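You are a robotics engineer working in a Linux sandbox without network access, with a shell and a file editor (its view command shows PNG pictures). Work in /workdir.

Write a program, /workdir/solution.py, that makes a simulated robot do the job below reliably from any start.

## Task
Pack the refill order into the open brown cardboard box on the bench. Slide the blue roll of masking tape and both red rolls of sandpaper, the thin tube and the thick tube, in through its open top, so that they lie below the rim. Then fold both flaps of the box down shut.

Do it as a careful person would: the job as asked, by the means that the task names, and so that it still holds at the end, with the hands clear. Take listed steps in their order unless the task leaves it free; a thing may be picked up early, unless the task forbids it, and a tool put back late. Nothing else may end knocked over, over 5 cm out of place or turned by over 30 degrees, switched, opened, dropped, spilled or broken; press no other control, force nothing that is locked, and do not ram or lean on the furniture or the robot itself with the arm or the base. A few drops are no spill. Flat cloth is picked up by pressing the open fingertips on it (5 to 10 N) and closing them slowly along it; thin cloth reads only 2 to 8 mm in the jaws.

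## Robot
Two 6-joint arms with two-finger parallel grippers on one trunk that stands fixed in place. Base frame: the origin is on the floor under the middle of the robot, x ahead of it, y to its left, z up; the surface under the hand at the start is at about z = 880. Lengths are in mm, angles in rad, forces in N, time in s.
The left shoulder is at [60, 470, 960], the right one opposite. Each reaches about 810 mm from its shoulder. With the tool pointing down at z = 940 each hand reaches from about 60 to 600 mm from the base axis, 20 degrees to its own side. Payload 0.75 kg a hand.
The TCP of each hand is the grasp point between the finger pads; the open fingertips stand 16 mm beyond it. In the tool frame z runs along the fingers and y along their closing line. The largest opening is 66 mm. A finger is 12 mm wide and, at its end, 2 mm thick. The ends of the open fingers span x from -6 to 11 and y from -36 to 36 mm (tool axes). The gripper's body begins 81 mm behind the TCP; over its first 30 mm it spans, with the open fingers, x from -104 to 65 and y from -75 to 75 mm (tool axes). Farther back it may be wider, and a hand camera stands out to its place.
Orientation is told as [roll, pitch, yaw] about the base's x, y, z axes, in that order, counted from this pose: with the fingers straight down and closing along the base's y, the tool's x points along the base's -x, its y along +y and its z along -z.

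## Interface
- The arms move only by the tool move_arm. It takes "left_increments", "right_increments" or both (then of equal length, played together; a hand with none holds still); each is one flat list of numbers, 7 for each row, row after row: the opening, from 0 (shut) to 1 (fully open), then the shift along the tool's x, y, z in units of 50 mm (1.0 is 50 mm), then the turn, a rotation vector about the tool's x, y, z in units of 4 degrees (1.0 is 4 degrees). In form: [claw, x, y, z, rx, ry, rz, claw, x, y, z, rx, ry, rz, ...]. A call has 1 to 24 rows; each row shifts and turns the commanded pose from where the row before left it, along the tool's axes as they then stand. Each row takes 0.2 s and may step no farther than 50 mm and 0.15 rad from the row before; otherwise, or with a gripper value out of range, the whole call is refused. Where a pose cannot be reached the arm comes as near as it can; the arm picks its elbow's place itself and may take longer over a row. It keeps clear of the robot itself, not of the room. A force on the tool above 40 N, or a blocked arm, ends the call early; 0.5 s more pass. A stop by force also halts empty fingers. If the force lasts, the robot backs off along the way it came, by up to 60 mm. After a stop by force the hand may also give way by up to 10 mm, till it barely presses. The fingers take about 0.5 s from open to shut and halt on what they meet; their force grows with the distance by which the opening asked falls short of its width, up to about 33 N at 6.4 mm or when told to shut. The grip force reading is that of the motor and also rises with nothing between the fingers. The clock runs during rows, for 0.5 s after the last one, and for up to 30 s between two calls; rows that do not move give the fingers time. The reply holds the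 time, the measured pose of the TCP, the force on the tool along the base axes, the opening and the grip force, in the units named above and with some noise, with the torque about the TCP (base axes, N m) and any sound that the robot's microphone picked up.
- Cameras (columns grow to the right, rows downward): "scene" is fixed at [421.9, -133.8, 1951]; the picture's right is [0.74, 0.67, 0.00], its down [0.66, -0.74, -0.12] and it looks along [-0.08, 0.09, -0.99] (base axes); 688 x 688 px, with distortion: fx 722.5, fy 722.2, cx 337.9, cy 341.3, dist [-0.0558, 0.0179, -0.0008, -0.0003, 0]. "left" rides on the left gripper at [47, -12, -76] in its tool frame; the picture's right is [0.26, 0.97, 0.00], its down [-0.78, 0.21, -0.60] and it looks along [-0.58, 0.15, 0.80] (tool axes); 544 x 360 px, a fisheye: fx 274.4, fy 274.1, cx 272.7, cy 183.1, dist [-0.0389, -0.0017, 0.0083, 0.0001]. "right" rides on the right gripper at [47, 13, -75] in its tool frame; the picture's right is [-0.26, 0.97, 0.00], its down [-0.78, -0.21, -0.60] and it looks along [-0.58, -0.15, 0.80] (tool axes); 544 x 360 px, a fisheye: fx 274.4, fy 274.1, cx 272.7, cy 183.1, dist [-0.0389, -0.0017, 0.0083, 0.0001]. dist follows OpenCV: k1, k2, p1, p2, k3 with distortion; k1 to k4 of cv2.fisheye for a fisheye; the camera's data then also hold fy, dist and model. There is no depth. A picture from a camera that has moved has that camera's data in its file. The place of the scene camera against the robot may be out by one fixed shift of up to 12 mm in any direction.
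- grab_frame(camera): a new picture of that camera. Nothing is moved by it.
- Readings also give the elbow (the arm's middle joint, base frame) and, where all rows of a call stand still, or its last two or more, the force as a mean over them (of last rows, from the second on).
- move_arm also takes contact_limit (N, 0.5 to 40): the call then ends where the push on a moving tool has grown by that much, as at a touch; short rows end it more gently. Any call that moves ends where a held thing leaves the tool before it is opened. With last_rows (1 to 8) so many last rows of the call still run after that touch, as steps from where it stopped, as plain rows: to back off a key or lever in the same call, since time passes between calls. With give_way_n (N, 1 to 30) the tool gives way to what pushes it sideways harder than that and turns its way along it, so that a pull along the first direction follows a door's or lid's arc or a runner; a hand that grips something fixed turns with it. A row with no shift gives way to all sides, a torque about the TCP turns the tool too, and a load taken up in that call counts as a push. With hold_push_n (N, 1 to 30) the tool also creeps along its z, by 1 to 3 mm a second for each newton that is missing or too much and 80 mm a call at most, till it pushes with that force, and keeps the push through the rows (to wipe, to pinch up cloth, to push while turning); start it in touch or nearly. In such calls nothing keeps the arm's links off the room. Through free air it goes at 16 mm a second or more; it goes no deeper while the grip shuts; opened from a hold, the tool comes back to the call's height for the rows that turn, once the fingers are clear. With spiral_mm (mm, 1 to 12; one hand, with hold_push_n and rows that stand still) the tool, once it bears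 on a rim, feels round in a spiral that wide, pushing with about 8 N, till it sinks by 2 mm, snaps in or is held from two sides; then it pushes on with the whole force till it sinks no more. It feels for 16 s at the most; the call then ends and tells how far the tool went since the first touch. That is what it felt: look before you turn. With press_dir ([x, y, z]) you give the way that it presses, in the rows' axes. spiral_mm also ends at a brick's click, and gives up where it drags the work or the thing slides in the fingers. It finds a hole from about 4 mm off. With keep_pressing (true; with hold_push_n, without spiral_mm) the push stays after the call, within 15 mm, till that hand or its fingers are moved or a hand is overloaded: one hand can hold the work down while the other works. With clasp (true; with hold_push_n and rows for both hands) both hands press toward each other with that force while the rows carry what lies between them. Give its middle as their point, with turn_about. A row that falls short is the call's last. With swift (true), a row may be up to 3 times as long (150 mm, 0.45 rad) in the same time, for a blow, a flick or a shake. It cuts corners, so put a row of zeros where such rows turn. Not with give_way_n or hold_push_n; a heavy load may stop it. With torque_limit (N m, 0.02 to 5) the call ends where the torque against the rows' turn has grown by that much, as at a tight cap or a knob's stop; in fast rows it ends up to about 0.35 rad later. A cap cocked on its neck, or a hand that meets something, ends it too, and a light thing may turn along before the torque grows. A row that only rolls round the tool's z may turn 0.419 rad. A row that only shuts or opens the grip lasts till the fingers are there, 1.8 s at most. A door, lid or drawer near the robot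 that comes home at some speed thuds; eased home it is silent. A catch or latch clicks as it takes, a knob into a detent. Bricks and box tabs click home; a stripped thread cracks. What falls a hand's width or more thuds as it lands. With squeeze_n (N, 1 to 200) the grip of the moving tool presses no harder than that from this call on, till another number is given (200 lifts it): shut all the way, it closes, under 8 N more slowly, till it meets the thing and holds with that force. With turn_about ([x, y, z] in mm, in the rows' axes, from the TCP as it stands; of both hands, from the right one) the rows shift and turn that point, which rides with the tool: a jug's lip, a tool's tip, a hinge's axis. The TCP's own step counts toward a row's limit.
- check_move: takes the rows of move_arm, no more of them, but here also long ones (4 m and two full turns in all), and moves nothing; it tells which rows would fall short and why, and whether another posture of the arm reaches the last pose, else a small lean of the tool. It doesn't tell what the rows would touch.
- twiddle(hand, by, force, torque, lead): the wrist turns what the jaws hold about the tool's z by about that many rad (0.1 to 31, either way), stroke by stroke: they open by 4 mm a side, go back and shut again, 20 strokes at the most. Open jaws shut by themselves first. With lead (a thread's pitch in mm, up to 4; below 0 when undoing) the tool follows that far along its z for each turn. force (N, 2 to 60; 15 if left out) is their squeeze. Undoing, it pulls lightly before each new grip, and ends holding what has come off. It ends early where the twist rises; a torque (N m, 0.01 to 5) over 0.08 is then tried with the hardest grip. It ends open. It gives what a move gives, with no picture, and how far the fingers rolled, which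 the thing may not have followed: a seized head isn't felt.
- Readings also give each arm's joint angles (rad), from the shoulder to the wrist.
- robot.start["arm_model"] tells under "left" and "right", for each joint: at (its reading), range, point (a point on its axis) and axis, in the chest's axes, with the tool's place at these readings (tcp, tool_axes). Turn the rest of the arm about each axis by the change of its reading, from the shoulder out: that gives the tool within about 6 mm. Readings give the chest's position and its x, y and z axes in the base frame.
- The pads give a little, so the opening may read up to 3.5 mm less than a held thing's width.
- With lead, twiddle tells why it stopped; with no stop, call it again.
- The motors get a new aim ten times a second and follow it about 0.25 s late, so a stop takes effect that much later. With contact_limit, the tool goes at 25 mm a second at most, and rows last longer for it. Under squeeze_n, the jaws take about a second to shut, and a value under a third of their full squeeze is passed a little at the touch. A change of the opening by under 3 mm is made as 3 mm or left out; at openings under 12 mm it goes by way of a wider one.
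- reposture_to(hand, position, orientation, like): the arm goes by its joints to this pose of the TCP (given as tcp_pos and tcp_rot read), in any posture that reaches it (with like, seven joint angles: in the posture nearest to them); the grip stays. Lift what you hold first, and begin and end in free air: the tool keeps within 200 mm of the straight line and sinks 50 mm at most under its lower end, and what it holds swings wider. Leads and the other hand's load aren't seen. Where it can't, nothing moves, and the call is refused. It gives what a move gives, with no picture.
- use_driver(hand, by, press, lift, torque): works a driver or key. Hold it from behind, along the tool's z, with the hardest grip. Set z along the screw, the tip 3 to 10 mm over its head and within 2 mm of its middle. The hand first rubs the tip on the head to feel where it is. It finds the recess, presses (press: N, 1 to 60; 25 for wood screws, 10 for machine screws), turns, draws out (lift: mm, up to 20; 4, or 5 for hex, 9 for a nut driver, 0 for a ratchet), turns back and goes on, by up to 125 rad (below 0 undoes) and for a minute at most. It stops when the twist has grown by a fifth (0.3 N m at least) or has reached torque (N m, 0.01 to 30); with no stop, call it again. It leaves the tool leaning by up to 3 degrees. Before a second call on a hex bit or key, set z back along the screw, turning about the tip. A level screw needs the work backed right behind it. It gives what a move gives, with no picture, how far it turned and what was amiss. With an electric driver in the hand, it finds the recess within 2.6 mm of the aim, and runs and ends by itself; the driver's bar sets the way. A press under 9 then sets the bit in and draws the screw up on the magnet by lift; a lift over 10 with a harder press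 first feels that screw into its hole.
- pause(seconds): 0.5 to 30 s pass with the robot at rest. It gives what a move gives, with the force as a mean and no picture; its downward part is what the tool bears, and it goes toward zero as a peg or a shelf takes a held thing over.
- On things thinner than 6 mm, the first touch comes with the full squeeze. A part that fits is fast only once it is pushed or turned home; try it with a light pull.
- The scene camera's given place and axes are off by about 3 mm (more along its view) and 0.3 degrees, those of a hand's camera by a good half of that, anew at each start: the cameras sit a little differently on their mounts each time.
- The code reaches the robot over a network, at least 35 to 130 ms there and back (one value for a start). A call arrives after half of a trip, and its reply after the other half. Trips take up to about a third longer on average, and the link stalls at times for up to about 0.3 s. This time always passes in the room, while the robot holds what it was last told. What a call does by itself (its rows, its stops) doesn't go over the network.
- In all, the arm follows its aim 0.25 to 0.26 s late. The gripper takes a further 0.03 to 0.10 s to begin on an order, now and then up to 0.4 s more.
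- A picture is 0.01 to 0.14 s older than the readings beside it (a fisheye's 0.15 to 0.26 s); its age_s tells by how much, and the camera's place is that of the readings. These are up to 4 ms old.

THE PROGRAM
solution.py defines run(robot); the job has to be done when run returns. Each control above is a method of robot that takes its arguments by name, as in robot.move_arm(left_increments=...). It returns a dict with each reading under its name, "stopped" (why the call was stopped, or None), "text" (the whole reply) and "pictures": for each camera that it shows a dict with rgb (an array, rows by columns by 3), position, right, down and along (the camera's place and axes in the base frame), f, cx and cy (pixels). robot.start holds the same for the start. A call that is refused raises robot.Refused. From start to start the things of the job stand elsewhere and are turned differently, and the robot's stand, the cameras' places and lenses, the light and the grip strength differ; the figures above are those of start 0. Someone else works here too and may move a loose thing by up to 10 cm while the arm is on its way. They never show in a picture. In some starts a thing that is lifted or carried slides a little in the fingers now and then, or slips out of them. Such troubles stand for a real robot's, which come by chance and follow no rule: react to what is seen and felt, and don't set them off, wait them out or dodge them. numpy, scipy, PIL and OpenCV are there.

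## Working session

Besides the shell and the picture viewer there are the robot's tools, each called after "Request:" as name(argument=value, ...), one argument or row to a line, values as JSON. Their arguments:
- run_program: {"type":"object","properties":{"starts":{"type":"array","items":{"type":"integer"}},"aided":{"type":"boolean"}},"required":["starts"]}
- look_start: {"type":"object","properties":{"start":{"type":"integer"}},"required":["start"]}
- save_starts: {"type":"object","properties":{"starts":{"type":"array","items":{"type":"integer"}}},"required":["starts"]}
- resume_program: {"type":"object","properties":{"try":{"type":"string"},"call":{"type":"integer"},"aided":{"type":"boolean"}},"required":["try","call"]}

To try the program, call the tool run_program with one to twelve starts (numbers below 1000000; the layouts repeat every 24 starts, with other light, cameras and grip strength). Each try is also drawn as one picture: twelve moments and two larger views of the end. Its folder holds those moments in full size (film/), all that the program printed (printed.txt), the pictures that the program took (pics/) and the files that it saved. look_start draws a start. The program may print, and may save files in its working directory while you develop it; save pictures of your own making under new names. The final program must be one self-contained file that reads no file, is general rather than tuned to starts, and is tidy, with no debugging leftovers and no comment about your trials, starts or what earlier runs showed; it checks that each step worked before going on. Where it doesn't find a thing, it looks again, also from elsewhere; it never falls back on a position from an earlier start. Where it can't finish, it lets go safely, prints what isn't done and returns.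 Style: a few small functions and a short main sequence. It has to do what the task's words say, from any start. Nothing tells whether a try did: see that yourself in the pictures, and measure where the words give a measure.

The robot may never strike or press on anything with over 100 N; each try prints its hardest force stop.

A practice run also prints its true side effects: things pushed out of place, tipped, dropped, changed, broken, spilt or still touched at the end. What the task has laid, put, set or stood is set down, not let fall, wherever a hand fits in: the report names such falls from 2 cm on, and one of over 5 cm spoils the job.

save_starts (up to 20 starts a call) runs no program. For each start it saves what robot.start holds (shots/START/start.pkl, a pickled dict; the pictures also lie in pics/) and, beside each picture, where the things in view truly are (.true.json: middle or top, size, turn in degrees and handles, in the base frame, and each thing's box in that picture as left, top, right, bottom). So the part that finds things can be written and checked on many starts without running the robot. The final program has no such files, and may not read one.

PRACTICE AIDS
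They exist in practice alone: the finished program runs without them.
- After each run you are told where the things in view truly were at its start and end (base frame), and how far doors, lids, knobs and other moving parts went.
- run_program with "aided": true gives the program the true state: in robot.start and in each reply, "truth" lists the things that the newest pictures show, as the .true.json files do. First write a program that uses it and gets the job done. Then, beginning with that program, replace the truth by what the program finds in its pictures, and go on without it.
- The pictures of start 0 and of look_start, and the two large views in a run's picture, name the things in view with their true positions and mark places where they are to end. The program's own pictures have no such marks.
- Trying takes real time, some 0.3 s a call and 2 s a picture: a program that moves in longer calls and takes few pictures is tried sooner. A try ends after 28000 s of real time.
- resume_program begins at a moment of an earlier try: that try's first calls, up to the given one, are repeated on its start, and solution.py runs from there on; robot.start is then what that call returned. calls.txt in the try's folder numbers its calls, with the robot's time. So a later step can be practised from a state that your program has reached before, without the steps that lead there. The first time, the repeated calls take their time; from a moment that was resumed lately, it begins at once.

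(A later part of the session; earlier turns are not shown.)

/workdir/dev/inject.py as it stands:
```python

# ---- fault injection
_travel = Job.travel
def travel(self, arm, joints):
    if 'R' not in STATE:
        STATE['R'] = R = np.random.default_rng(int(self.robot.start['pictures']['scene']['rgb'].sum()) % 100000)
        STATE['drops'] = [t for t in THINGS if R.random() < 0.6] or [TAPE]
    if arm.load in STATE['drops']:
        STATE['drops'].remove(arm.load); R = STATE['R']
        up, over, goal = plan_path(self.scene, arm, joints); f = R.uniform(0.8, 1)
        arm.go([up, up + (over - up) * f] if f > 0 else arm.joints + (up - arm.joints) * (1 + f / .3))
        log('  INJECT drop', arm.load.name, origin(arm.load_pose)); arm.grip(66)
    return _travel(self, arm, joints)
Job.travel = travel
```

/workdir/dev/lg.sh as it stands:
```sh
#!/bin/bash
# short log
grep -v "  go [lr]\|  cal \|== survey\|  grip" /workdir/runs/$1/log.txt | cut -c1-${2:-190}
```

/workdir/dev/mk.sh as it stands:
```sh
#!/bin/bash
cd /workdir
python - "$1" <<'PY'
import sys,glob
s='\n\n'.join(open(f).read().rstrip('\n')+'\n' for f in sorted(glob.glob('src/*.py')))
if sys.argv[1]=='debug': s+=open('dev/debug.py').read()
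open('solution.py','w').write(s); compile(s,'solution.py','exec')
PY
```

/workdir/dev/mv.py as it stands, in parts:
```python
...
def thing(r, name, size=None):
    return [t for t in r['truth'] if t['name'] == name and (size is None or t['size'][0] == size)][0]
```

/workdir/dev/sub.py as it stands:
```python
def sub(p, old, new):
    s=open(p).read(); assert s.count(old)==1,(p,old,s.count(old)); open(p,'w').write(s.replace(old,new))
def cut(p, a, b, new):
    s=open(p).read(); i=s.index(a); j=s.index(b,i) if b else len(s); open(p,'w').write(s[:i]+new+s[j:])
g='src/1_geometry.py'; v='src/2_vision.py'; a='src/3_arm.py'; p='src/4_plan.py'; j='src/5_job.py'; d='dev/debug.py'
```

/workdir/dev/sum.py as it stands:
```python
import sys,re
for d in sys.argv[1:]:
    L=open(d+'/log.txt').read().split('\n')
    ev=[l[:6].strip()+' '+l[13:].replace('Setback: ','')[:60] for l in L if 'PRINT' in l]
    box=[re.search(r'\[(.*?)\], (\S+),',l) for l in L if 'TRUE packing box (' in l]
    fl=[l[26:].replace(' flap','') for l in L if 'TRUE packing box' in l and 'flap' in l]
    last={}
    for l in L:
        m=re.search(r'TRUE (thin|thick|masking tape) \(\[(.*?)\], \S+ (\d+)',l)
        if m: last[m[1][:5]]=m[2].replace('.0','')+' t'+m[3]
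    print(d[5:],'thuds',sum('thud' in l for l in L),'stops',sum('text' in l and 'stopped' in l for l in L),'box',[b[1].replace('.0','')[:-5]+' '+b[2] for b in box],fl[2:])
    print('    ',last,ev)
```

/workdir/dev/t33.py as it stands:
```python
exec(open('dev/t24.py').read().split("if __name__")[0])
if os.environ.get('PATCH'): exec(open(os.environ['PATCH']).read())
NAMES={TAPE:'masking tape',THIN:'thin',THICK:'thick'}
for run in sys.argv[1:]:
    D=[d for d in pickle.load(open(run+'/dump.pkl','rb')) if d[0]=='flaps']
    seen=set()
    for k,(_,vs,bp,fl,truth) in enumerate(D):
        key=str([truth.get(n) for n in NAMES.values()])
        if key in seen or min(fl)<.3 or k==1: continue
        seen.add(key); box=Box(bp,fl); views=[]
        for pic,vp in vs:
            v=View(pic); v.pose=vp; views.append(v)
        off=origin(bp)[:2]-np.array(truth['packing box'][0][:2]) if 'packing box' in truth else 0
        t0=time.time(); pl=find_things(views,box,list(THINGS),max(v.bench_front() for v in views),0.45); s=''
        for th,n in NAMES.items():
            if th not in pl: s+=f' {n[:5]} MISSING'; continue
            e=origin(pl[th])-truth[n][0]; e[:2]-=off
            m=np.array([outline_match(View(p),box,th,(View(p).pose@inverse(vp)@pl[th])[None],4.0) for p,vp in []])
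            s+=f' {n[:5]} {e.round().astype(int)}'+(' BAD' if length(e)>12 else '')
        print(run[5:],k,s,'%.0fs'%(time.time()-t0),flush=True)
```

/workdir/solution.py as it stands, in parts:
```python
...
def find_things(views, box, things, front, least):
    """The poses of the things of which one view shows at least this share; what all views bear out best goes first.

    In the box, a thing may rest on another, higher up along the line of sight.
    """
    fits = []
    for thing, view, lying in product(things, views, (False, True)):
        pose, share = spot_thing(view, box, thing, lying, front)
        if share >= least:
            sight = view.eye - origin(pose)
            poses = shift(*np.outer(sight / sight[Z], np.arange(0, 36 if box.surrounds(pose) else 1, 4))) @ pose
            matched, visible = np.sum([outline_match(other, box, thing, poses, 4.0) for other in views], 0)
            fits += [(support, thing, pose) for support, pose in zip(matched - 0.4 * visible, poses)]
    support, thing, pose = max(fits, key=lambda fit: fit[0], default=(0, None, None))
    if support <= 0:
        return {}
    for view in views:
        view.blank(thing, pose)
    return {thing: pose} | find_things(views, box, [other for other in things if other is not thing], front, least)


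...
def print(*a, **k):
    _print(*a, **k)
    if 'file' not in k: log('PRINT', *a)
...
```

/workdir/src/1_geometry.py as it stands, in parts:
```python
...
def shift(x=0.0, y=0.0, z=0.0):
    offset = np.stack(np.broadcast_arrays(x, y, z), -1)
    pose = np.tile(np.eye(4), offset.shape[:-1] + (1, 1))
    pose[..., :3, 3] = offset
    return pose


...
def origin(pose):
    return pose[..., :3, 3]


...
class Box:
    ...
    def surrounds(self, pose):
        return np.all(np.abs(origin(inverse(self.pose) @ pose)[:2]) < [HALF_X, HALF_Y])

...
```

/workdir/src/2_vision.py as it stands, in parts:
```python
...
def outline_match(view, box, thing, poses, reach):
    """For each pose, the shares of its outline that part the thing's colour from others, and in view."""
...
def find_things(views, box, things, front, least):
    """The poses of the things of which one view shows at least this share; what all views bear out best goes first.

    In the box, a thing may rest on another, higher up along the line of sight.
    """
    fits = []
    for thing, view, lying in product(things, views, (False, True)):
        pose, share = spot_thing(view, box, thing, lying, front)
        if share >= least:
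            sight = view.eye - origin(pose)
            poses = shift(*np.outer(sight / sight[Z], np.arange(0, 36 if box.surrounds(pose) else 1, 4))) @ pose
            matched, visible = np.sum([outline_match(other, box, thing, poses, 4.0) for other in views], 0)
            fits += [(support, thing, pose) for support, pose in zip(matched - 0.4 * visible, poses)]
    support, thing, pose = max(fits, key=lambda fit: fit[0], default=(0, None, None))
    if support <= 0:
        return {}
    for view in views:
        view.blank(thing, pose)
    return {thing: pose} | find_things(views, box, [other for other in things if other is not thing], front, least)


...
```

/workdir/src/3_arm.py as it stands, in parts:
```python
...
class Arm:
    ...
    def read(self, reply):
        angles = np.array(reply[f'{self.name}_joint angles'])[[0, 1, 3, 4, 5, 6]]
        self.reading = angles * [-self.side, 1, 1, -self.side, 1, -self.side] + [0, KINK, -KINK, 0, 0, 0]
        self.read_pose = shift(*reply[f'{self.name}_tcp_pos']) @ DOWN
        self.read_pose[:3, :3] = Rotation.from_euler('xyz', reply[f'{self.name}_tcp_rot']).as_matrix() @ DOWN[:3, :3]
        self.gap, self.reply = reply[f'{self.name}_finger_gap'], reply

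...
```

```bash
cd /workdir; python - <<'E'
exec(open('dev/sub.py').read())
cut(v,'''            sight = view.eye - origin(pose)''','''    support, thing, pose = max''','''            sight, rises = view.eye - origin(pose), np.arange(0, 36 if box.surrounds(pose) else 1, 4)
            poses = shift(*np.outer(sight / sight[Z], rises)) @ pose
            matched, visible = np.sum([outline_match(other, box, thing, poses, 4.0) for other in views], 0)
            fits += [(support, thing, pose) for support, pose in zip(matched - 0.4 * visible - rises / 50, poses)]
''')
E
dev/mk.sh debug; export OMP_NUM_THREADS=1; (timeout 500 python dev/t33.py runs/019_start59 runs/019_start5[45] > /tmp/a.txt 2>&1 &  timeout 500 python dev/t33.py runs/017_start3[37] runs/017_start40 > /tmp/b.txt 2>&1; wait); cat /tmp/a.txt /tmp/b.txt; dev/lg.sh 017_start33 | grep "found\|PRINT\|TRUE thick"
```

```text
019_start59 0  maski [4 4 0] thin [-1  1  0] thick [-3 -2  0] 16s
019_start59 2  maski [0 1 8] thin [ 1  1 -4] thick [-3  1  0] 19s
019_start59 4  maski [-4  3  8] thin [ 0 -3 -4] thick MISSING 20s
019_start54 0  maski [0 2 0] thin [0 1 0] thick [0 2 0] 15s
019_start54 2  maski [0 3 4] thin [0 1 0] thick [0 2 0] 13s
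019_start54 3  maski [-1  2  4] thin [-2 -2 -6] thick [0 2 0] 19s
019_start54 5  maski [-1  1  4] thin [  0   0 -10] thick [-2 -1  0] 21s
019_start54 6  maski [-2  0  4] thin [ -1   0 -10] thick [-1  0 -4] 20s
019_start55 0  maski [-1  2  0] thin [-1  1  0] thick [-3  0  0] 18s
019_start55 2  maski [   9   -6 -168] BAD thin [-2  3  0] thick [-2  0  0] 20s
019_start55 3  maski [-3  1  8] thin [1 3 0] thick [-3  0  0] 17s
019_start55 4  maski [-2  1  8] thin [1 3 0] thick [ 1 -3 -4] 17s
017_start33 0  maski [-3  4  0] thin [0 0 0] thick [0 0 0] 18s
017_start33 2  maski [1 1 4] thin [0 2 0] thick [0 0 0] 18s
017_start33 3  maski [-1  1  4] thin [0 0 0] thick MISSING 18s
017_start33 4  maski [2 0 4] thin [0 1 0] thick [ 1  1 -5] 17s
017_start37 0  maski [-3  2  0] thin [0 1 0] thick [0 1 0] 15s
017_start37 2  maski [-2  3  4] thin [ 4 -3 -4] thick [-1  3  0] 20s
017_start37 3  maski [-3  3  4] thin [ 3 -3 -4] thick [-2  3 -4] 20s
017_start40 0  maski [2 0 0] thin [ 0 -1  0] thick [-2  0  0] 18s
017_start40 2  maski [-1  1  4] thin [ 0 -1  0] thick [-2  0  0] 18s
017_start40 3  maski [-3  1  8] thin [0 4 0] thick [-2 -1  0] 20s
017_start40 4  maski [-2  0  8] thin [ 2  3 -4] thick [-4  2 -4] 17s
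  11.9   TRUE thick ([544.0, -232.0, 937.0], 113.0, 0)
  68.2   found roll  352.0 0.45 [449.5 314.8 892.5] axis [  0.   0. 100.] [0.96, 0.85, 0.23, 0.39, 0.39] 18.3s
  68.2   found thin  352.0 0.45 [ 493.5 -245.5  893. ] axis [ -2. 100.   0.] [0.91, 0.59, 0.66, 0.83, 0.0] 18.3s
  68.2   found thick 352.0 0.45 [ 547.  -229.5  937.5] axis [  0.   0. 100.] [0.76, 0.7, 0.74, 0.53, 0.0] 18.3s
 211.9   found roll  352.0 0.45 [494.6  30.3 892.5] axis [  0.   0. 100.] [0.85, 0.78, 0.64, 0.79, 0.63] 16.6s
 211.9   found thin  352.0 0.45 [ 495.5 -243.2  893. ] axis [ -0. 100.   0.] [0.92, 0.6, 0.48, 0.84, 0.0] 16.6s
 211.9   found thick 352.0 0.45 [ 546.8 -229.5  937.5] axis [  0.   0. 100.] [0.75, 0.69, 0.46, 0.55, 0.0] 16.6s
 352.5   found roll  352.0 0.45 [495.2  30.  892.5] axis [  0.   0. 100.] [0.83, 0.8, 0.65, 0.81, 0.53] 16.4s
 352.5   found thin  352.0 0.45 [581.    6.3 893. ] axis [  8. 100.   0.] [0.9, 0.9, 0.83, 0.86, 0.81] 16.4s
 352.5   found thick 352.0 0.45 [ 547.1 -229.3  937.5] axis [  0.   0. 100.] [0.75, 0.69, 0.5, 0.6, 0.42] 16.4s
 412.4   TRUE thick ([493.0, 56.0, 1143.0], 34.0, 90)
 412.4   TRUE thick ([493.0, 56.0, 1142.0], 34.0, 90)
 430.6 PRINT Setback: something is in the way of the right hand.
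 449.7   TRUE thick ([299.0, -470.0, 1154.0], -75.0, 52)
 458.4   TRUE thick ([297.0, -470.0, 1154.0], -75.0, 52)
 466.1   TRUE thick ([296.0, -471.0, 1154.0], -75.0, 52)
 483.2   TRUE thick ([469.0, -92.0, 1119.0], -63.0, 63)
 493.5   TRUE thick ([386.0, -31.0, 1143.0], 8.0, 61)
 504.2   found roll  352.0 0.45 [490.5  30.  892.5] axis [  0.   0. 100.] [0.84, 0.7, 0.58, 0.05, 0.08] 8.6s
 504.2   found thin  352.0 0.45 [581.4   0.7 893. ] axis [  8. 100.   0.] [0.92, 0.91, 0.89, 0.0, 0.0] 8.6s
 530.8   TRUE thick ([519.0, 43.0, 1115.0], -9.0, 100)
 568.0   TRUE thick ([533.0, 57.0, 929.0], 0.0, 90)
 621.5   found roll  352.0 0.45 [487.1  38.2 892.5] axis [  0.   0. 100.] [0.58, 0.44, 0.37, 0.52, 0.38] 19.2s
 621.5   found thin  352.0 0.45 [576.4   5.  893. ] axis [  8. 100.   0.] [0.83, 0.57, 0.58, 0.68, 0.64] 19.2s
 621.5   found thick 352.0 0.45 [554.3  57.8 900. ] axis [  2. 100.   0.] [0.7, 0.56, 0.54, 0.56, 0.64] 19.2s
 784.7   TRUE thick ([532.0, 56.0, 929.0], 1.0, 90)
 830.5 PRINT Done: all three things are in the box and both flaps are shut.
```

```bash
cd /workdir; python - <<'E'
exec(open('dev/sub.py').read())
cut(v,'''            sight, rises = view.eye - origin(pose)''','''    support, thing, pose = max''','''            sight, heaped = view.eye - origin(pose), box.surrounds(pose) and not thing.is_ring
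            poses = shift(*np.outer(sight / sight[Z], range(0, 36, 4) if heaped else [0])) @ pose
            matched, visible = np.sum([outline_match(other, box, thing, poses, 4.0) for other in views], 0)
            fits += [(support, thing, pose) for support, pose in zip(matched - 0.4 * visible, poses)]
''')
sub(v,"In the box, a thing may rest on another, higher","In the box, a tube may rest on another thing, higher")
E
dev/mk.sh debug; export OMP_NUM_THREADS=1; (timeout 500 python dev/t33.py runs/019_start59 runs/019_start5[4] > /tmp/a.txt 2>&1 &  timeout 500 python dev/t33.py runs/017_start33 runs/017_start40 > /tmp/b.txt 2>&1; wait); cat /tmp/a.txt /tmp/b.txt; cat dev/inject.py >> solution.py
```

```text
019_start59 0  maski [4 4 0] thin [-1  1  0] thick [-3 -2  0] 17s
019_start59 2  maski [ 2 -2 -4] thin [-1  0  0] thick [-3  1  0] 20s
019_start59 4  maski [-2  4 -4] thin [-2  0  0] thick [-1 -2  3] 20s
019_start54 0  maski [0 2 0] thin [0 1 0] thick [0 2 0] 18s
019_start54 2  maski [ 1  3 -4] thin [0 1 0] thick [0 2 0] 16s
019_start54 3  maski [-2  3 -4] thin [-2 -1 -6] thick [0 2 0] 17s
019_start54 5  maski [ 1  0 -4] thin [-2 -2 -6] thick [-2 -1  0] 21s
019_start54 6  maski [ 0  0 -4] thin [-3 -2 -6] thick [-1 -1 -4] 20s
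017_start33 0  maski [-3  4  0] thin [0 0 0] thick [0 0 0] 18s
017_start33 2  maski [ 3 -2 -4] thin [0 2 0] thick [0 0 0] 20s
017_start33 3  maski [ 3 -2 -4] thin [-3  2  4] thick MISSING 18s
017_start33 4  maski [-2  2 -4] thin [0 1 0] thick [-2  4  3] 20s
017_start40 0  maski [2 0 0] thin [ 0 -1  0] thick [-2  0  0] 15s
017_start40 2  maski [ 2  0 -4] thin [ 0 -1  0] thick [-2  0  0] 15s
017_start40 3  maski [ 0  1 -4] thin [-3  3  4] thick [-2 -1  0] 20s
017_start40 4  maski [ 1  0 -4] thin [0 2 4] thick [0 0 0] 20s
```

Request:
run_program(
  starts=[56,59,62,63,64,65],
  aided=true,
)

```text
start 56: the program ran to its end; ended at 632 s after 208 calls; force stops 0; side effects: none; picture: runs/020_start56/film.png
truly, at the start (base frame, mm): sanding sleeve middle [440.0, -197.0, 893.0], turned 0.0 degrees; packing box inside top [470.0, 70.0, 884.0], turned -90.0 degrees; sanding sleeve middle [513.0, -241.0, 937.0], turned 40.0 degrees; masking tape middle [412.0, 329.0, 892.0], turned 0.0 degrees; packing box front flap middle [348.0, 70.0, 1028.0], turned to 115.0 degrees (shut 0.0, open 200.0); packing box back flap middle [569.0, 70.0, 1032.0], turned to 88.0 degrees (shut 0.0, open 200.0); shop scale tare button middle [481.0, -580.0, 944.0], slid to -0.0 (shut 0.0, open 2.0); packing box middle [470.0, 70.0, 930.0], turned -90.0 degrees; shop scale middle [625.0, -520.0, 1090.0], turned -90.0 degrees
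truly, at the end (base frame, mm): sanding sleeve middle [485.0, -2.0, 897.0], turned 135.0 degrees; packing box inside top [471.0, 70.0, 884.0], turned -90.0 degrees; masking tape middle [510.0, 105.0, 896.0], turned -22.0 degrees; packing box front flap middle [420.0, 70.0, 982.0], turned to -0.0 degrees (shut 0.0, open 200.0); packing box back flap middle [522.0, 70.0, 982.0], turned to -0.0 degrees (shut 0.0, open 200.0); grimy cabinet lock middle [359.0, 590.0, 890.0], turned -88.0 degrees; shop scale tare button middle [481.0, -580.0, 944.0], slid to -0.0 (shut 0.0, open 2.0); ultrasonic bath start button middle [477.0, 560.0, 916.0], slid to -0.0 (shut 0.0, open 4.0); grimy cabinet lock middle [429.0, 590.0, 890.0], turned -90.0 degrees; shop scale middle [625.0, -520.0, 1090.0], turned -90.0 degrees; tarnished brass finger plate middle [355.0, 790.0, 886.0], turned -94.0 degrees
truly, parts that move: packing box front flap turns from 0 (shut) to 200 (open) degrees: 115 at the start, -0 to 115.6 on the way, -0 at the end; packing box back flap turns from 0 (shut) to 200 (open) degrees: 88 at the start, -0 to 88 on the way, -0 at the end; shop scale tare button slides from 0 (shut) to 2 (open) mm: -0 at the start, -0 to -0 on the way, -0 at the end; ultrasonic bath start button slides from 0 (shut) to 4 (open) mm: -0 at the start, -0 to -0 on the way, -0 at the end; polisher mop turns from 0 (shut) to 360 (open) degrees: -0 at the start, -0 to -0 on the way, -0 at the end; foam drawer slides from 0 (shut) to 357 (open) mm: 0 at the start, 0 to 0 on the way, 0 at the end
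Setback: the roll of masking tape slipped out of the fingers.
Setback: the thick sandpaper tube slipped out of the fingers.
Done: all three things are in the box and both flaps are shut.

start 59: the program ran to its end; ended at 638 s after 209 calls; force stops 0; side effects: sanding sleeve was dropped, not set down; sanding sleeve was dropped, not set down; picture: runs/020_start59/film.png
truly, at the start (base frame, mm): sanding sleeve middle [490.0, -247.0, 893.0], turned 0.0 degrees; packing box inside top [520.0, 20.0, 884.0], turned -90.0 degrees; sanding sleeve middle [706.0, -281.0, 937.0], turned 94.0 degrees; masking tape middle [479.0, 271.0, 892.0], turned -148.0 degrees; packing box front flap middle [398.0, 20.0, 1028.0], turned to 115.0 degrees (shut 0.0, open 200.0); packing box back flap middle [619.0, 20.0, 1032.0], turned to 88.0 degrees (shut 0.0, open 200.0); grimy cabinet lock middle [409.0, 540.0, 890.0], turned -88.0 degrees; grimy cabinet lock middle [479.0, 540.0, 890.0], turned -90.0 degrees; ultrasonic bath start button middle [527.0, 510.0, 916.0], slid to -0.0 (shut 0.0, open 4.0); shop scale tare button middle [531.0, -630.0, 944.0], slid to -0.0 (shut 0.0, open 2.0); tarnished brass finger plate middle [405.0, 740.0, 886.0], turned -94.0 degrees; polisher mop middle [645.0, 731.0, 1050.0], turned to -0.0 degrees (shut 0.0, open 360.0); shop scale middle [675.0, -570.0, 1090.0], turned -90.0 degrees
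truly, at the end (base frame, mm): sanding sleeve middle [490.0, 47.0, 897.0], turned -34.0 degrees; sanding sleeve middle [547.0, 64.0, 904.0], turned -20.0 degrees; masking tape middle [513.0, -51.0, 896.0], turned 132.0 degrees; packing box front flap middle [468.0, 17.0, 982.0], turned to -0.0 degrees (shut 0.0, open 200.0); packing box back flap middle [570.0, 18.0, 982.0], turned to -0.0 degrees (shut 0.0, open 200.0); grimy cabinet lock middle [409.0, 540.0, 890.0], turned -88.0 degrees; grimy cabinet lock middle [479.0, 540.0, 890.0], turned -90.0 degrees; ultrasonic bath start button middle [527.0, 510.0, 916.0], slid to -0.0 (shut 0.0, open 4.0); shop scale tare button middle [531.0, -630.0, 944.0], slid to -0.0 (shut 0.0, open 2.0); tarnished brass finger plate middle [405.0, 740.0, 886.0], turned -94.0 degrees
truly, parts that move: packing box front flap turns from 0 (shut) to 200 (open) degrees: 115 at the start, -0 to 115.1 on the way, -0 at the end; packing box back flap turns from 0 (shut) to 200 (open) degrees: 88 at the start, -0 to 88 on the way, -0 at the end; ultrasonic bath start button slides from 0 (shut) to 4 (open) mm: -0 at the start, -0 to -0 on the way, -0 at the end; shop scale tare button slides from 0 (shut) to 2 (open) mm: -0 at the start, -0 to -0 on the way, -0 at the end; polisher mop turns from 0 (shut) to 360 (open) degrees: -0 at the start, -0 to -0 on the way, -0 at the end; foam drawer slides from 0 (shut) to 357 (open) mm: 0 at the start, 0 to 0 on the way, 0 at the end
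Setback: the roll of masking tape slipped out of the fingers.
Setback: the thin sandpaper tube slipped out of the fingers.
Setback: the thick sandpaper tube slipped out of the fingers.
Done: all three things are in the box and both flaps are shut.

start 62: the program ran to its end; ended at 772 s after 258 calls; force stops 1, the hardest at 40 N; side effects: masking tape was dropped, not set down; picture: runs/020_start62/film.png
truly, at the start (base frame, mm): sanding sleeve middle [440.0, -147.0, 893.0], turned 0.0 degrees; packing box inside top [470.0, 120.0, 884.0], turned -90.0 degrees; sanding sleeve middle [659.0, -61.0, 937.0], turned 108.0 degrees; masking tape middle [411.0, 357.0, 892.0], turned -98.0 degrees; packing box front flap middle [348.0, 120.0, 1028.0], turned to 115.0 degrees (shut 0.0, open 200.0); packing box back flap middle [569.0, 120.0, 1032.0], turned to 88.0 degrees (shut 0.0, open 200.0); shop scale tare button middle [481.0, -530.0, 944.0], slid to -0.0 (shut 0.0, open 2.0); packing box middle [470.0, 120.0, 930.0], turned -90.0 degrees; shop scale middle [625.0, -470.0, 1090.0], turned -90.0 degrees
truly, at the end (base frame, mm): sanding sleeve middle [507.0, 109.0, 924.0], turned 2.0 degrees; masking tape middle [503.0, 132.0, 896.0], turned 11.0 degrees; packing box front flap middle [422.0, 120.0, 982.0], turned to -0.0 degrees (shut 0.0, open 200.0); packing box back flap middle [524.0, 119.0, 982.0], turned to -0.0 degrees (shut 0.0, open 200.0); shop scale tare button middle [481.0, -530.0, 944.0], slid to -0.0 (shut 0.0, open 2.0); grimy cabinet lock middle [359.0, 640.0, 890.0], turned -88.0 degrees; ultrasonic bath start button middle [477.0, 610.0, 916.0], slid to -0.0 (shut 0.0, open 4.0); grimy cabinet lock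 middle [429.0, 640.0, 890.0], turned -90.0 degrees; shop scale middle [625.0, -470.0, 1090.0], turned -90.0 degrees
truly, parts that move: packing box front flap turns from 0 (shut) to 200 (open) degrees: 115 at the start, -0 to 132.5 on the way, -0 at the end; packing box back flap turns from 0 (shut) to 200 (open) degrees: 88 at the start, -0 to 88 on the way, -0 at the end; shop scale tare button slides from 0 (shut) to 2 (open) mm: -0 at the start, -0 to -0 on the way, -0 at the end; ultrasonic bath start button slides from 0 (shut) to 4 (open) mm: -0 at the start, -0 to -0 on the way, -0 at the end; foam drawer slides from 0 (shut) to 357 (open) mm: 0 at the start, 0 to 0 on the way, 0 at the end; paper drawer slides from 0 (shut) to 357 (open) mm: 0 at the start, 0 to 0 on the way, 0 at the end
Setback: the roll of masking tape slipped out of the fingers.
Setback: the thin sandpaper tube is no longer where it was.
Done: all three things are in the box and both flaps are shut.

start 63: the program ran to its end; ended at 678 s after 219 calls; force stops 0; side effects: sanding sleeve was dropped, not set down; masking tape was dropped, not set down; picture: runs/020_start63/film.png
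truly, at the start (base frame, mm): sanding sleeve middle [490.0, -247.0, 893.0], turned 0.0 degrees; packing box inside top [520.0, 20.0, 884.0], turned -90.0 degrees; sanding sleeve middle [639.0, -239.0, 937.0], turned -97.0 degrees; masking tape middle [473.0, 309.0, 892.0], turned -89.0 degrees; packing box front flap middle [398.0, 20.0, 1028.0], turned to 115.0 degrees (shut 0.0, open 200.0); packing box back flap middle [619.0, 20.0, 1032.0], turned to 88.0 degrees (shut 0.0, open 200.0); packing box middle [520.0, 20.0, 930.0], turned -90.0 degrees
truly, at the end (base frame, mm): sanding sleeve middle [573.0, -47.0, 897.0], turned -32.0 degrees; sanding sleeve middle [500.0, -10.0, 904.0], turned 45.0 degrees; masking tape middle [560.0, 79.0, 896.0], turned -170.0 degrees; packing box front flap middle [469.0, 21.0, 982.0], turned to -0.0 degrees (shut 0.0, open 200.0); packing box back flap middle [571.0, 20.0, 982.0], turned to -0.0 degrees (shut 0.0, open 200.0); grimy cabinet lock middle [409.0, 540.0, 890.0], turned -88.0 degrees; grimy cabinet lock middle [479.0, 540.0, 890.0], turned -90.0 degrees; ultrasonic bath start button middle [527.0, 510.0, 916.0], slid to -0.0 (shut 0.0, open 4.0); shop scale tare button middle [531.0, -630.0, 944.0], slid to -0.0 (shut 0.0, open 2.0); tarnished brass finger plate middle [405.0, 740.0, 886.0], turned -94.0 degrees; shop scale middle [675.0, -570.0, 1090.0], turned -90.0 degrees
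truly, parts that move: packing box front flap turns from 0 (shut) to 200 (open) degrees: 115 at the start, -0 to 118.3 on the way, -0 at the end; packing box back flap turns from 0 (shut) to 200 (open) degrees: 88 at the start, -0 to 88 on the way, -0 at the end; ultrasonic bath start button slides from 0 (shut) to 4 (open) mm: -0 at the start, -0 to -0 on the way, -0 at the end; foam drawer slides from 0 (shut) to 357 (open) mm: 0 at the start, 0 to 0 on the way, 0 at the end; shop scale tare button slides from 0 (shut) to 2 (open) mm: -0 at the start, -0 to -0 on the way, -0 at the end; polisher mop turns from 0 (shut) to 360 (open) degrees: -0 at the start, -0 to -0 on the way, -0 at the end; paper drawer slides from 0 (shut) to 357 (open) mm: 0 at the start, 0 to 0 on the way, 0 at the end
Setback: the roll of masking tape slipped out of the fingers.
Setback: the thick sandpaper tube slipped out of the fingers.
Done: all three things are in the box and both flaps are shut.

start 64: the program ran to its end; ended at 615 s after 197 calls; force stops 0; side effects: sanding sleeve was dropped, not set down; picture: runs/020_start64/film.png
truly, at the start (base frame, mm): sanding sleeve middle [440.0, -197.0, 893.0], turned 0.0 degrees; packing box inside top [470.0, 70.0, 884.0], turned -90.0 degrees; sanding sleeve middle [595.0, -266.0, 937.0], turned -14.0 degrees; masking tape middle [412.0, 297.0, 892.0], turned 42.0 degrees; packing box front flap middle [348.0, 70.0, 1028.0], turned to 115.0 degrees (shut 0.0, open 200.0); packing box back flap middle [569.0, 70.0, 1032.0], turned to 88.0 degrees (shut 0.0, open 200.0); packing box middle [470.0, 70.0, 930.0], turned -90.0 degrees
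truly, at the end (base frame, mm): masking tape middle [473.0, 0.0, 896.0], turned -137.0 degrees; packing box front flap middle [420.0, 68.0, 982.0], turned to -0.0 degrees (shut 0.0, open 200.0); packing box back flap middle [522.0, 67.0, 982.0], turned to -0.0 degrees (shut 0.0, open 200.0); grimy cabinet lock middle [359.0, 590.0, 890.0], turned -88.0 degrees; shop scale tare button middle [481.0, -580.0, 944.0], slid to -0.0 (shut 0.0, open 2.0); ultrasonic bath start button middle [477.0, 560.0, 916.0], slid to -0.0 (shut 0.0, open 4.0); grimy cabinet lock middle [429.0, 590.0, 890.0], turned -90.0 degrees; shop scale middle [625.0, -520.0, 1090.0], turned -90.0 degrees; tarnished brass finger plate middle [355.0, 790.0, 886.0], turned -94.0 degrees
truly, parts that move: packing box front flap turns from 0 (shut) to 200 (open) degrees: 115 at the start, -0 to 115.1 on the way, -0 at the end; packing box back flap turns from 0 (shut) to 200 (open) degrees: 88 at the start, -0 to 88 on the way, -0 at the end; ultrasonic bath start button slides from 0 (shut) to 4 (open) mm: -0 at the start, -0 to -0 on the way, -0 at the end; polisher mop turns from 0 (shut) to 360 (open) degrees: -0 at the start, -0 to -0 on the way, -0 at the end; shop scale tare button slides from 0 (shut) to 2 (open) mm: -0 at the start, -0 to -0 on the way, -0 at the end; foam drawer slides from 0 (shut) to 357 (open) mm: 0 at the start, 0 to 0 on the way, 0 at the end
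Setback: the roll of masking tape slipped out of the fingers.
Setback: the thin sandpaper tube slipped out of the fingers.
Setback: the thick sandpaper tube slipped out of the fingers.
Done: all three things are in the box and both flaps are shut.

start 65: the program ran to its end; ended at 840 s after 269 calls; force stops 0; side effects: sanding sleeve was dropped, not set down; sanding sleeve was dropped, not set down; picture: runs/020_start65/film.png
truly, at the start (base frame, mm): sanding sleeve middle [440.0, -197.0, 893.0], turned 0.0 degrees; packing box inside top [470.0, 70.0, 884.0], turned -90.0 degrees; sanding sleeve middle [625.0, -140.0, 937.0], turned -174.0 degrees; masking tape middle [421.0, 405.0, 892.0], turned 44.0 degrees; packing box front flap middle [348.0, 70.0, 1028.0], turned to 115.0 degrees (shut 0.0, open 200.0); packing box back flap middle [569.0, 70.0, 1032.0], turned to 88.0 degrees (shut 0.0, open 200.0); shop scale tare button middle [481.0, -580.0, 944.0], slid to -0.0 (shut 0.0, open 2.0); packing box middle [470.0, 70.0, 930.0], turned -90.0 degrees; shop scale middle [625.0, -520.0, 1090.0], turned -90.0 degrees
truly, at the end (base frame, mm): sanding sleeve middle [529.0, 21.0, 897.0], turned -23.0 degrees; sanding sleeve middle [450.0, 46.0, 904.0], turned 14.0 degrees; masking tape middle [504.0, 132.0, 896.0], turned -99.0 degrees; packing box front flap middle [419.0, 70.0, 982.0], turned to -0.0 degrees (shut 0.0, open 200.0); packing box back flap middle [521.0, 70.0, 982.0], turned to -0.0 degrees (shut 0.0, open 200.0); grimy cabinet lock middle [359.0, 590.0, 890.0], turned -88.0 degrees; shop scale tare button middle [481.0, -580.0, 944.0], slid to -0.0 (shut 0.0, open 2.0); ultrasonic bath start button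 middle [477.0, 560.0, 916.0], slid to -0.0 (shut 0.0, open 4.0); grimy cabinet lock middle [429.0, 590.0, 890.0], turned -90.0 degrees; shop scale middle [625.0, -520.0, 1090.0], turned -90.0 degrees
truly, parts that move: packing box front flap turns from 0 (shut) to 200 (open) degrees: 115 at the start, -0 to 115 on the way, -0 at the end; packing box back flap turns from 0 (shut) to 200 (open) degrees: 88 at the start, -0 to 88 on the way, -0 at the end; shop scale tare button slides from 0 (shut) to 2 (open) mm: -0 at the start, -0 to -0 on the way, -0 at the end; ultrasonic bath start button slides from 0 (shut) to 4 (open) mm: -0 at the start, -0 to -0 on the way, -0 at the end; polisher mop turns from 0 (shut) to 360 (open) degrees: -0 at the start, -0 to -0 on the way, -0 at the end; foam drawer slides from 0 (shut) to 357 (open) mm: 0 at the start, 0 to 0 on the way, 0 at the end; paper drawer slides from 0 (shut) to 357 (open) mm: 0 at the start, 0 to 0 on the way, 0 at the end
Setback: the roll of masking tape is no longer where it was.
Setback: the roll of masking tape slipped out of the fingers.
Setback: the thin sandpaper tube slipped out of the fingers.
Setback: the thick sandpaper tube slipped out of the fingers.
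Done: all three things are in the box and both flaps are shut.
```

```bash
cd /workdir; python dev/sum.py runs/020_start*; dev/lg.sh 020_start62 200 | grep -v "found\|box pic\|refit" | head -70
```

```text
020_start56 thuds 3 stops 0 box ['470, 70 -90.0', '471, 70 -90.0'] ['front 115.6', 'front -0.0', 'back -0.0']
     {'thin': '485, -2, 897 t90', 'thick': '395, 88, 904 t90', 'maski': '510, 105, 896 t180'} ['120.0 the roll of masking tape slipped out of the fingers.', '381.4 the thick sandpaper tube slipped out of the fingers.', '631.6 Done: all three things are in the box and both flaps are shu']
020_start59 thuds 4 stops 0 box ['520, 20 -90.0', '520, 18 -90.0', '519, 18 -90.0'] ['front 115.1', 'front -0.0', 'back -0.0']
     {'thin': '490, 47, 897 t90', 'thick': '547, 64, 904 t90', 'maski': '513, -51, 896 t180'} ['113.1 the roll of masking tape slipped out of the fingers.', '235.8 the thin sandpaper tube slipped out of the fingers.', '365.7 the thick sandpaper tube slipped out of the fingers.', '638.1 Done: all three things are in the box and both flaps are shu']
020_start62 thuds 1 stops 1 box ['470, 120 -90.0', '472, 120 -90.0', '473, 120 -91.0'] ['front 132.2', 'back 87.9', 'front 132.4', 'front 132.5', 'front -0.0', 'back -0.0']
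     {'thin': '416, 135, 897 t90', 'thick': '507, 109, 924 t68', 'maski': '503, 132, 896 t180'} ['117.5 the roll of masking tape slipped out of the fingers.', '213.1 the thin sandpaper tube is no longer where it was.', '771.9 Done: all three things are in the box and both flaps are shu']
020_start63 thuds 3 stops 0 box ['520, 20 -90.0', '521, 20 -90.0', '520, 21 -90.0', '520, 20 -90.0'] ['front 115.2', 'back 87.9', 'front 118.2', 'front 118.3', 'front -0.0', 'back -0.0']
     {'thin': '573, -47, 897 t90', 'thick': '500, -10, 904 t90', 'maski': '560, 79, 896 t180'} ['135.6 the roll of masking tape slipped out of the fingers.', '407.5 the thick sandpaper tube slipped out of the fingers.', '677.8 Done: all three things are in the box and both flaps are shu']
020_start64 thuds 3 stops 0 box ['470, 70 -90.0', '471, 68 -90.0', '471, 68 -91.0'] ['front 115.1', 'front -0.0', 'back 87.9', 'back -0.0']
     {'thin': '389, 55, 897 t90', 'thick': '547, 55, 909 t85', 'maski': '473, 0, 896 t180'} ['125.9 the roll of masking tape slipped out of the fingers.', '238.0 the thin sandpaper tube slipped out of the fingers.', '355.0 the thick sandpaper tube slipped out of the fingers.', '615.3 Done: all three things are in the box and both flaps are shu']
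020_start65 thuds 3 stops 0 box ['470, 70 -90.0'] ['front -0.0', 'back -0.0']
     {'thin': '529, 21, 897 t90', 'thick': '450, 46, 904 t90', 'maski': '504, 132, 896 t180'} ['100.4 the roll of masking tape is no longer where it was.', '212.2 the roll of masking tape slipped out of the fingers.', '459.8 the thin sandpaper tube slipped out of the fingers.', '582.7 the thick sandpaper tube slipped out of the fingers.', '840.5 Done: all three things are in the box and both flaps are shu']
   5.0   TRUE thin ([440.0, -147.0, 893.0], 0.0, 90)
   5.0   TRUE thick ([659.0, -61.0, 937.0], 108.0, 0)
   5.0   TRUE masking tape ([411.0, 357.0, 892.0], -98.0, 0)
   5.0   TRUE packing box front flap 115.0
   5.0   TRUE packing box back flap 88.0
  15.4   TRUE packing box ([470.0, 120.0, 930.0], -90.0, 0)
  58.8   flaps [115.   87.5] -> [115.   87.5] 5 2.0s
  58.8 == pack the roll of masking tape
  58.8 == line_up left the roll of masking tape
  58.8   plan roll  l 2.78 at [-34.2  64.3] [-40.1   5.   -1.3] -37.0 walls [46. 26.  6.] things 98 strain 0.00 pickcost 0.15 11.1s
 116.5   INJECT drop the roll of masking tape [ 387.7  219.1 1168.1]
 117.5 PRINT Setback: the roll of masking tape slipped out of the fingers.
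 122.5   TRUE masking tape ([502.0, 129.0, 896.0], 13.0, 180)
 122.5   TRUE packing box front flap 132.2
 122.5   TRUE packing box back flap 87.9
 128.3   TRUE packing box ([472.0, 120.0, 930.0], -90.0, 0)
 171.8   flaps [115.   87.5] -> [132.5  87.5] 5 1.6s
 171.8 == pack the thin sandpaper tube
 171.8 == line_up right the thin sandpaper tube
 171.8   plan thin  r 4.89 at [-36.4  20.6] [128.5 -34.3  30.7] -31.0 walls [26.  6. 15.] things -9 strain 0.00 pickcost 0.36 9.0s
 213.1   TRUE thin ([379.0, -75.0, 893.0], -170.0, 90)
 213.1 PRINT Setback: the thin sandpaper tube is no longer where it was.
 271.0   flaps [132.5  87.5] -> [132.5  87.5] 5 1.6s
 271.0 == pack the thin sandpaper tube
 271.0 == line_up right the thin sandpaper tube
 271.0   plan thin  r 5.58 at [-39.7  22.2] [129.6 -34.4  31. ] -32.0 walls [26.  6. 11.] things -9 strain 0.00 pickcost 1.07 8.7s
 327.8   TRUE thin ([422.0, 126.0, 1132.0], -139.0, 92)
 327.8   plan thin  r 4.45 at [-42.6  22.8] [132.  -33.8  31.2] -34.0 walls [25.  6.  7.] things -9 strain 0.00 pickcost 0.00 1.2s
 327.8   TRUE thin ([422.0, 126.0, 1133.0], -139.0, 92)
 327.8 == set_down right 
 368.7   TRUE thin ([416.0, 135.0, 897.0], -152.0, 90)
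 368.7   TRUE masking tape ([503.0, 129.0, 896.0], 13.0, 180)
 368.7   TRUE packing box front flap 132.4
 419.4   flaps [132.5  87.5] -> [132.5  87.5] 5 1.8s
 419.4 == pack the thick sandpaper tube
 419.4 == line_up right the thick sandpaper tube
 419.4   plan thick r 2.32 at [ 39.4 -24. ] [-101.5   34.4  -19.7] 42.0 walls [16.  8. 27.] things -10 strain 0.00 pickcost 0.24 3.9s
 484.4   TRUE thick ([499.0, 76.0, 1145.0], -14.0, 106)
 484.4   plan thick r 2.01 at [ 33.9 -23.2] [-95.   34.4 -34.6] 33.0 walls [22.  8. 36.] things -9 strain 0.00 pickcost 0.00 0.5s
 484.4 == set_down right 
 509.7   text move_arm stopped in row 3 (right hand): the force on the tool passed its limit at 40 N (the readings are from after the
 527.8   TRUE thick ([506.0, 109.0, 924.0], 2.0, 68)
 527.8   TRUE masking tape ([502.0, 132.0, 896.0], 12.0, 180)
 527.8   TRUE packing box front flap 132.5
 577.7   flaps [132.5  87.5] -> [132.5  87.5] 5 1.5s
 577.7 == fold 0
 577.7   foldplan l 0.20 [65.  48.7] [-1.  -0.6 63.9  5.3]
 577.7   foldplan r 0.36 [-73.8  49.8] [ 5.7  0.1 40.4 53.2]
 631.5   TRUE thick ([507.0, 109.0, 924.0], 2.0, 68)
 631.5   TRUE masking tape ([503.0, 132.0, 896.0], 12.0, 180)
 631.5   TRUE packing box front flap -0.0
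 678.3   flaps [ 0.  87.5] -> [ 0.  87.5] 5 1.4s
 678.3 == fold 1
 678.3   foldplan l 0.28 [-87.5  47.3] [-85.2  -2.8  51.9   0.6]
 678.3   foldplan r 0.47 [91.2 54.6] [73.4 -0.1 85.9 53.2]
 712.3   text move_arm heard: thud
 724.7   TRUE masking tape ([503.0, 132.0, 896.0], 11.0, 180)
 724.7   TRUE packing box back flap -0.0
 730.1   TRUE packing box ([473.0, 120.0, 930.0], -91.0, 0)
 771.9   flaps [0. 0.] -> [0. 0.] 5 1.2s
 771.9 PRINT Done: all three things are in the box and both flaps are shut.
 771.9 cpu 211.218295237
```

View /workdir/runs/020_start62/film.png

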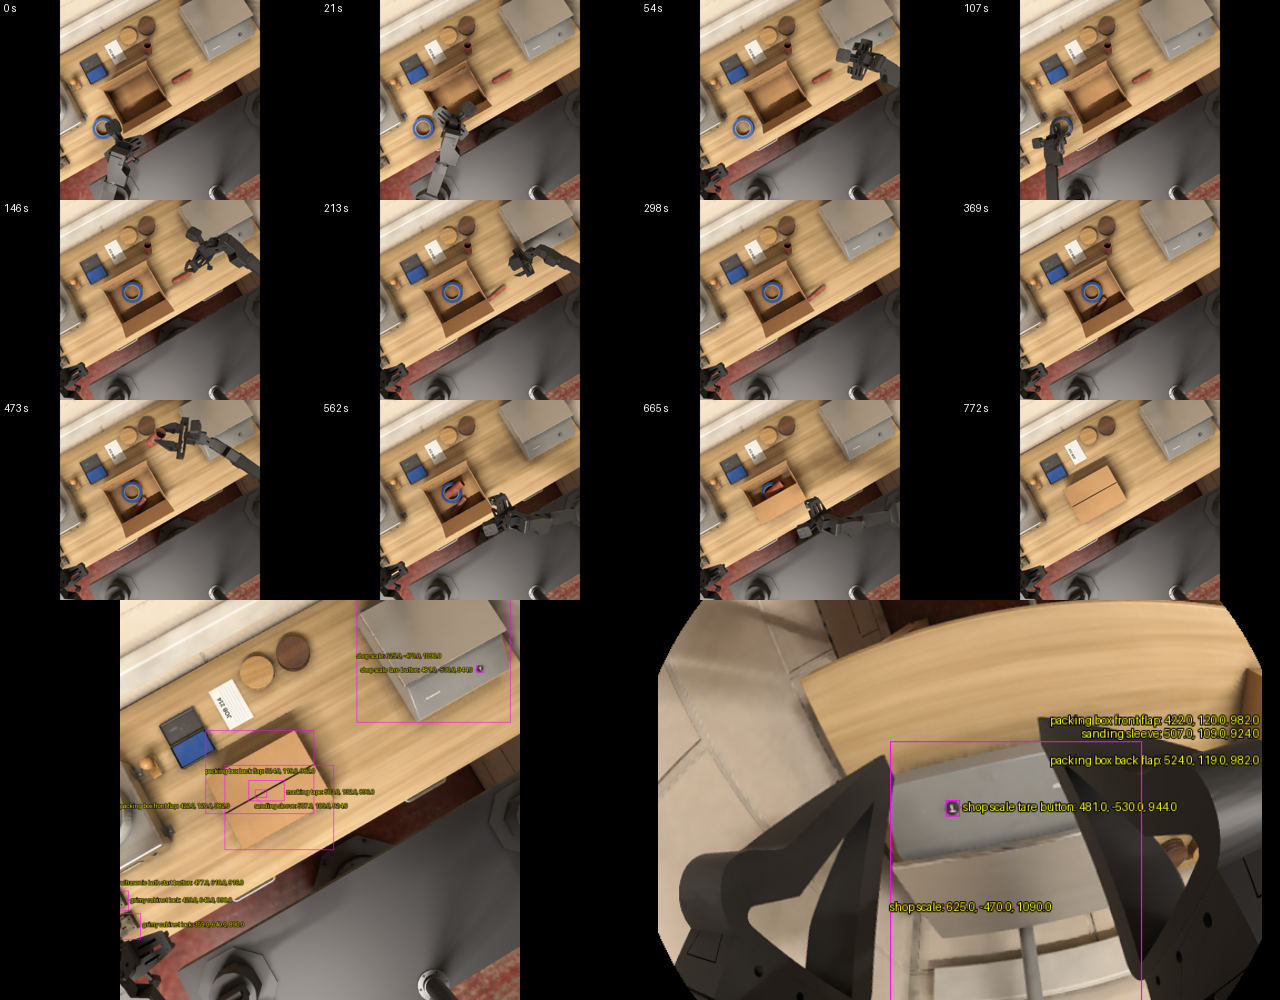

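```bash
cd /workdir; dev/mk.sh final; wc solution.py; python -m pyflakes solution.py 2>&1 | head; awk 'length>120 {print FILENAME":"FNR": "length}' src/*.py; python - <<'E'
import ast,re,collections
s=open('/workdir/solution.py').read(); t=ast.parse(s)
names=[n.name for n in ast.walk(t) if isinstance(n,(ast.FunctionDef,ast.ClassDef))]+[x.id for n in t.body if isinstance(n,ast.Assign) for tt in n.targets for x in ast.walk(tt) if isinstance(x,ast.Name)]
for n in names:
    c=len(re.findall(r'\b'+n+r'\b',s))
    if c<2: print('unused',n)
print(sorted([(n.end_lineno-n.lineno+1,n.name) for n in ast.walk(t) if isinstance(n,ast.FunctionDef)])[-12:])
E
grep -n -i "truth\|open(\|debug\|start [0-9]\|trial" solution.py
```

```text
 1296  7789 63781 solution.py
python3.13: No module named pyflakes
src/2_vision.py:327: 126
src/3_arm.py:81: 124
src/3_arm.py:119: 125
src/3_arm.py:224: 121
src/4_plan.py:28: 122
src/4_plan.py:46: 124
src/4_plan.py:121: 129
src/4_plan.py:142: 123
src/4_plan.py:154: 125
src/4_plan.py:195: 124
src/4_plan.py:214: 121
src/5_job.py:116: 124
src/5_job.py:235: 124
unused run
[(16, 'pick_options'), (16, 'rim_candidates'), (17, 'line_up'), (17, 'outline_match'), (18, 'plan_layout'), (18, 'survey'), (19, 'find_things'), (20, 'calibrate'), (20, 'edge_distances'), (20, 'plan_fold'), (24, 'locate_things'), (26, 'fit_box')]
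```

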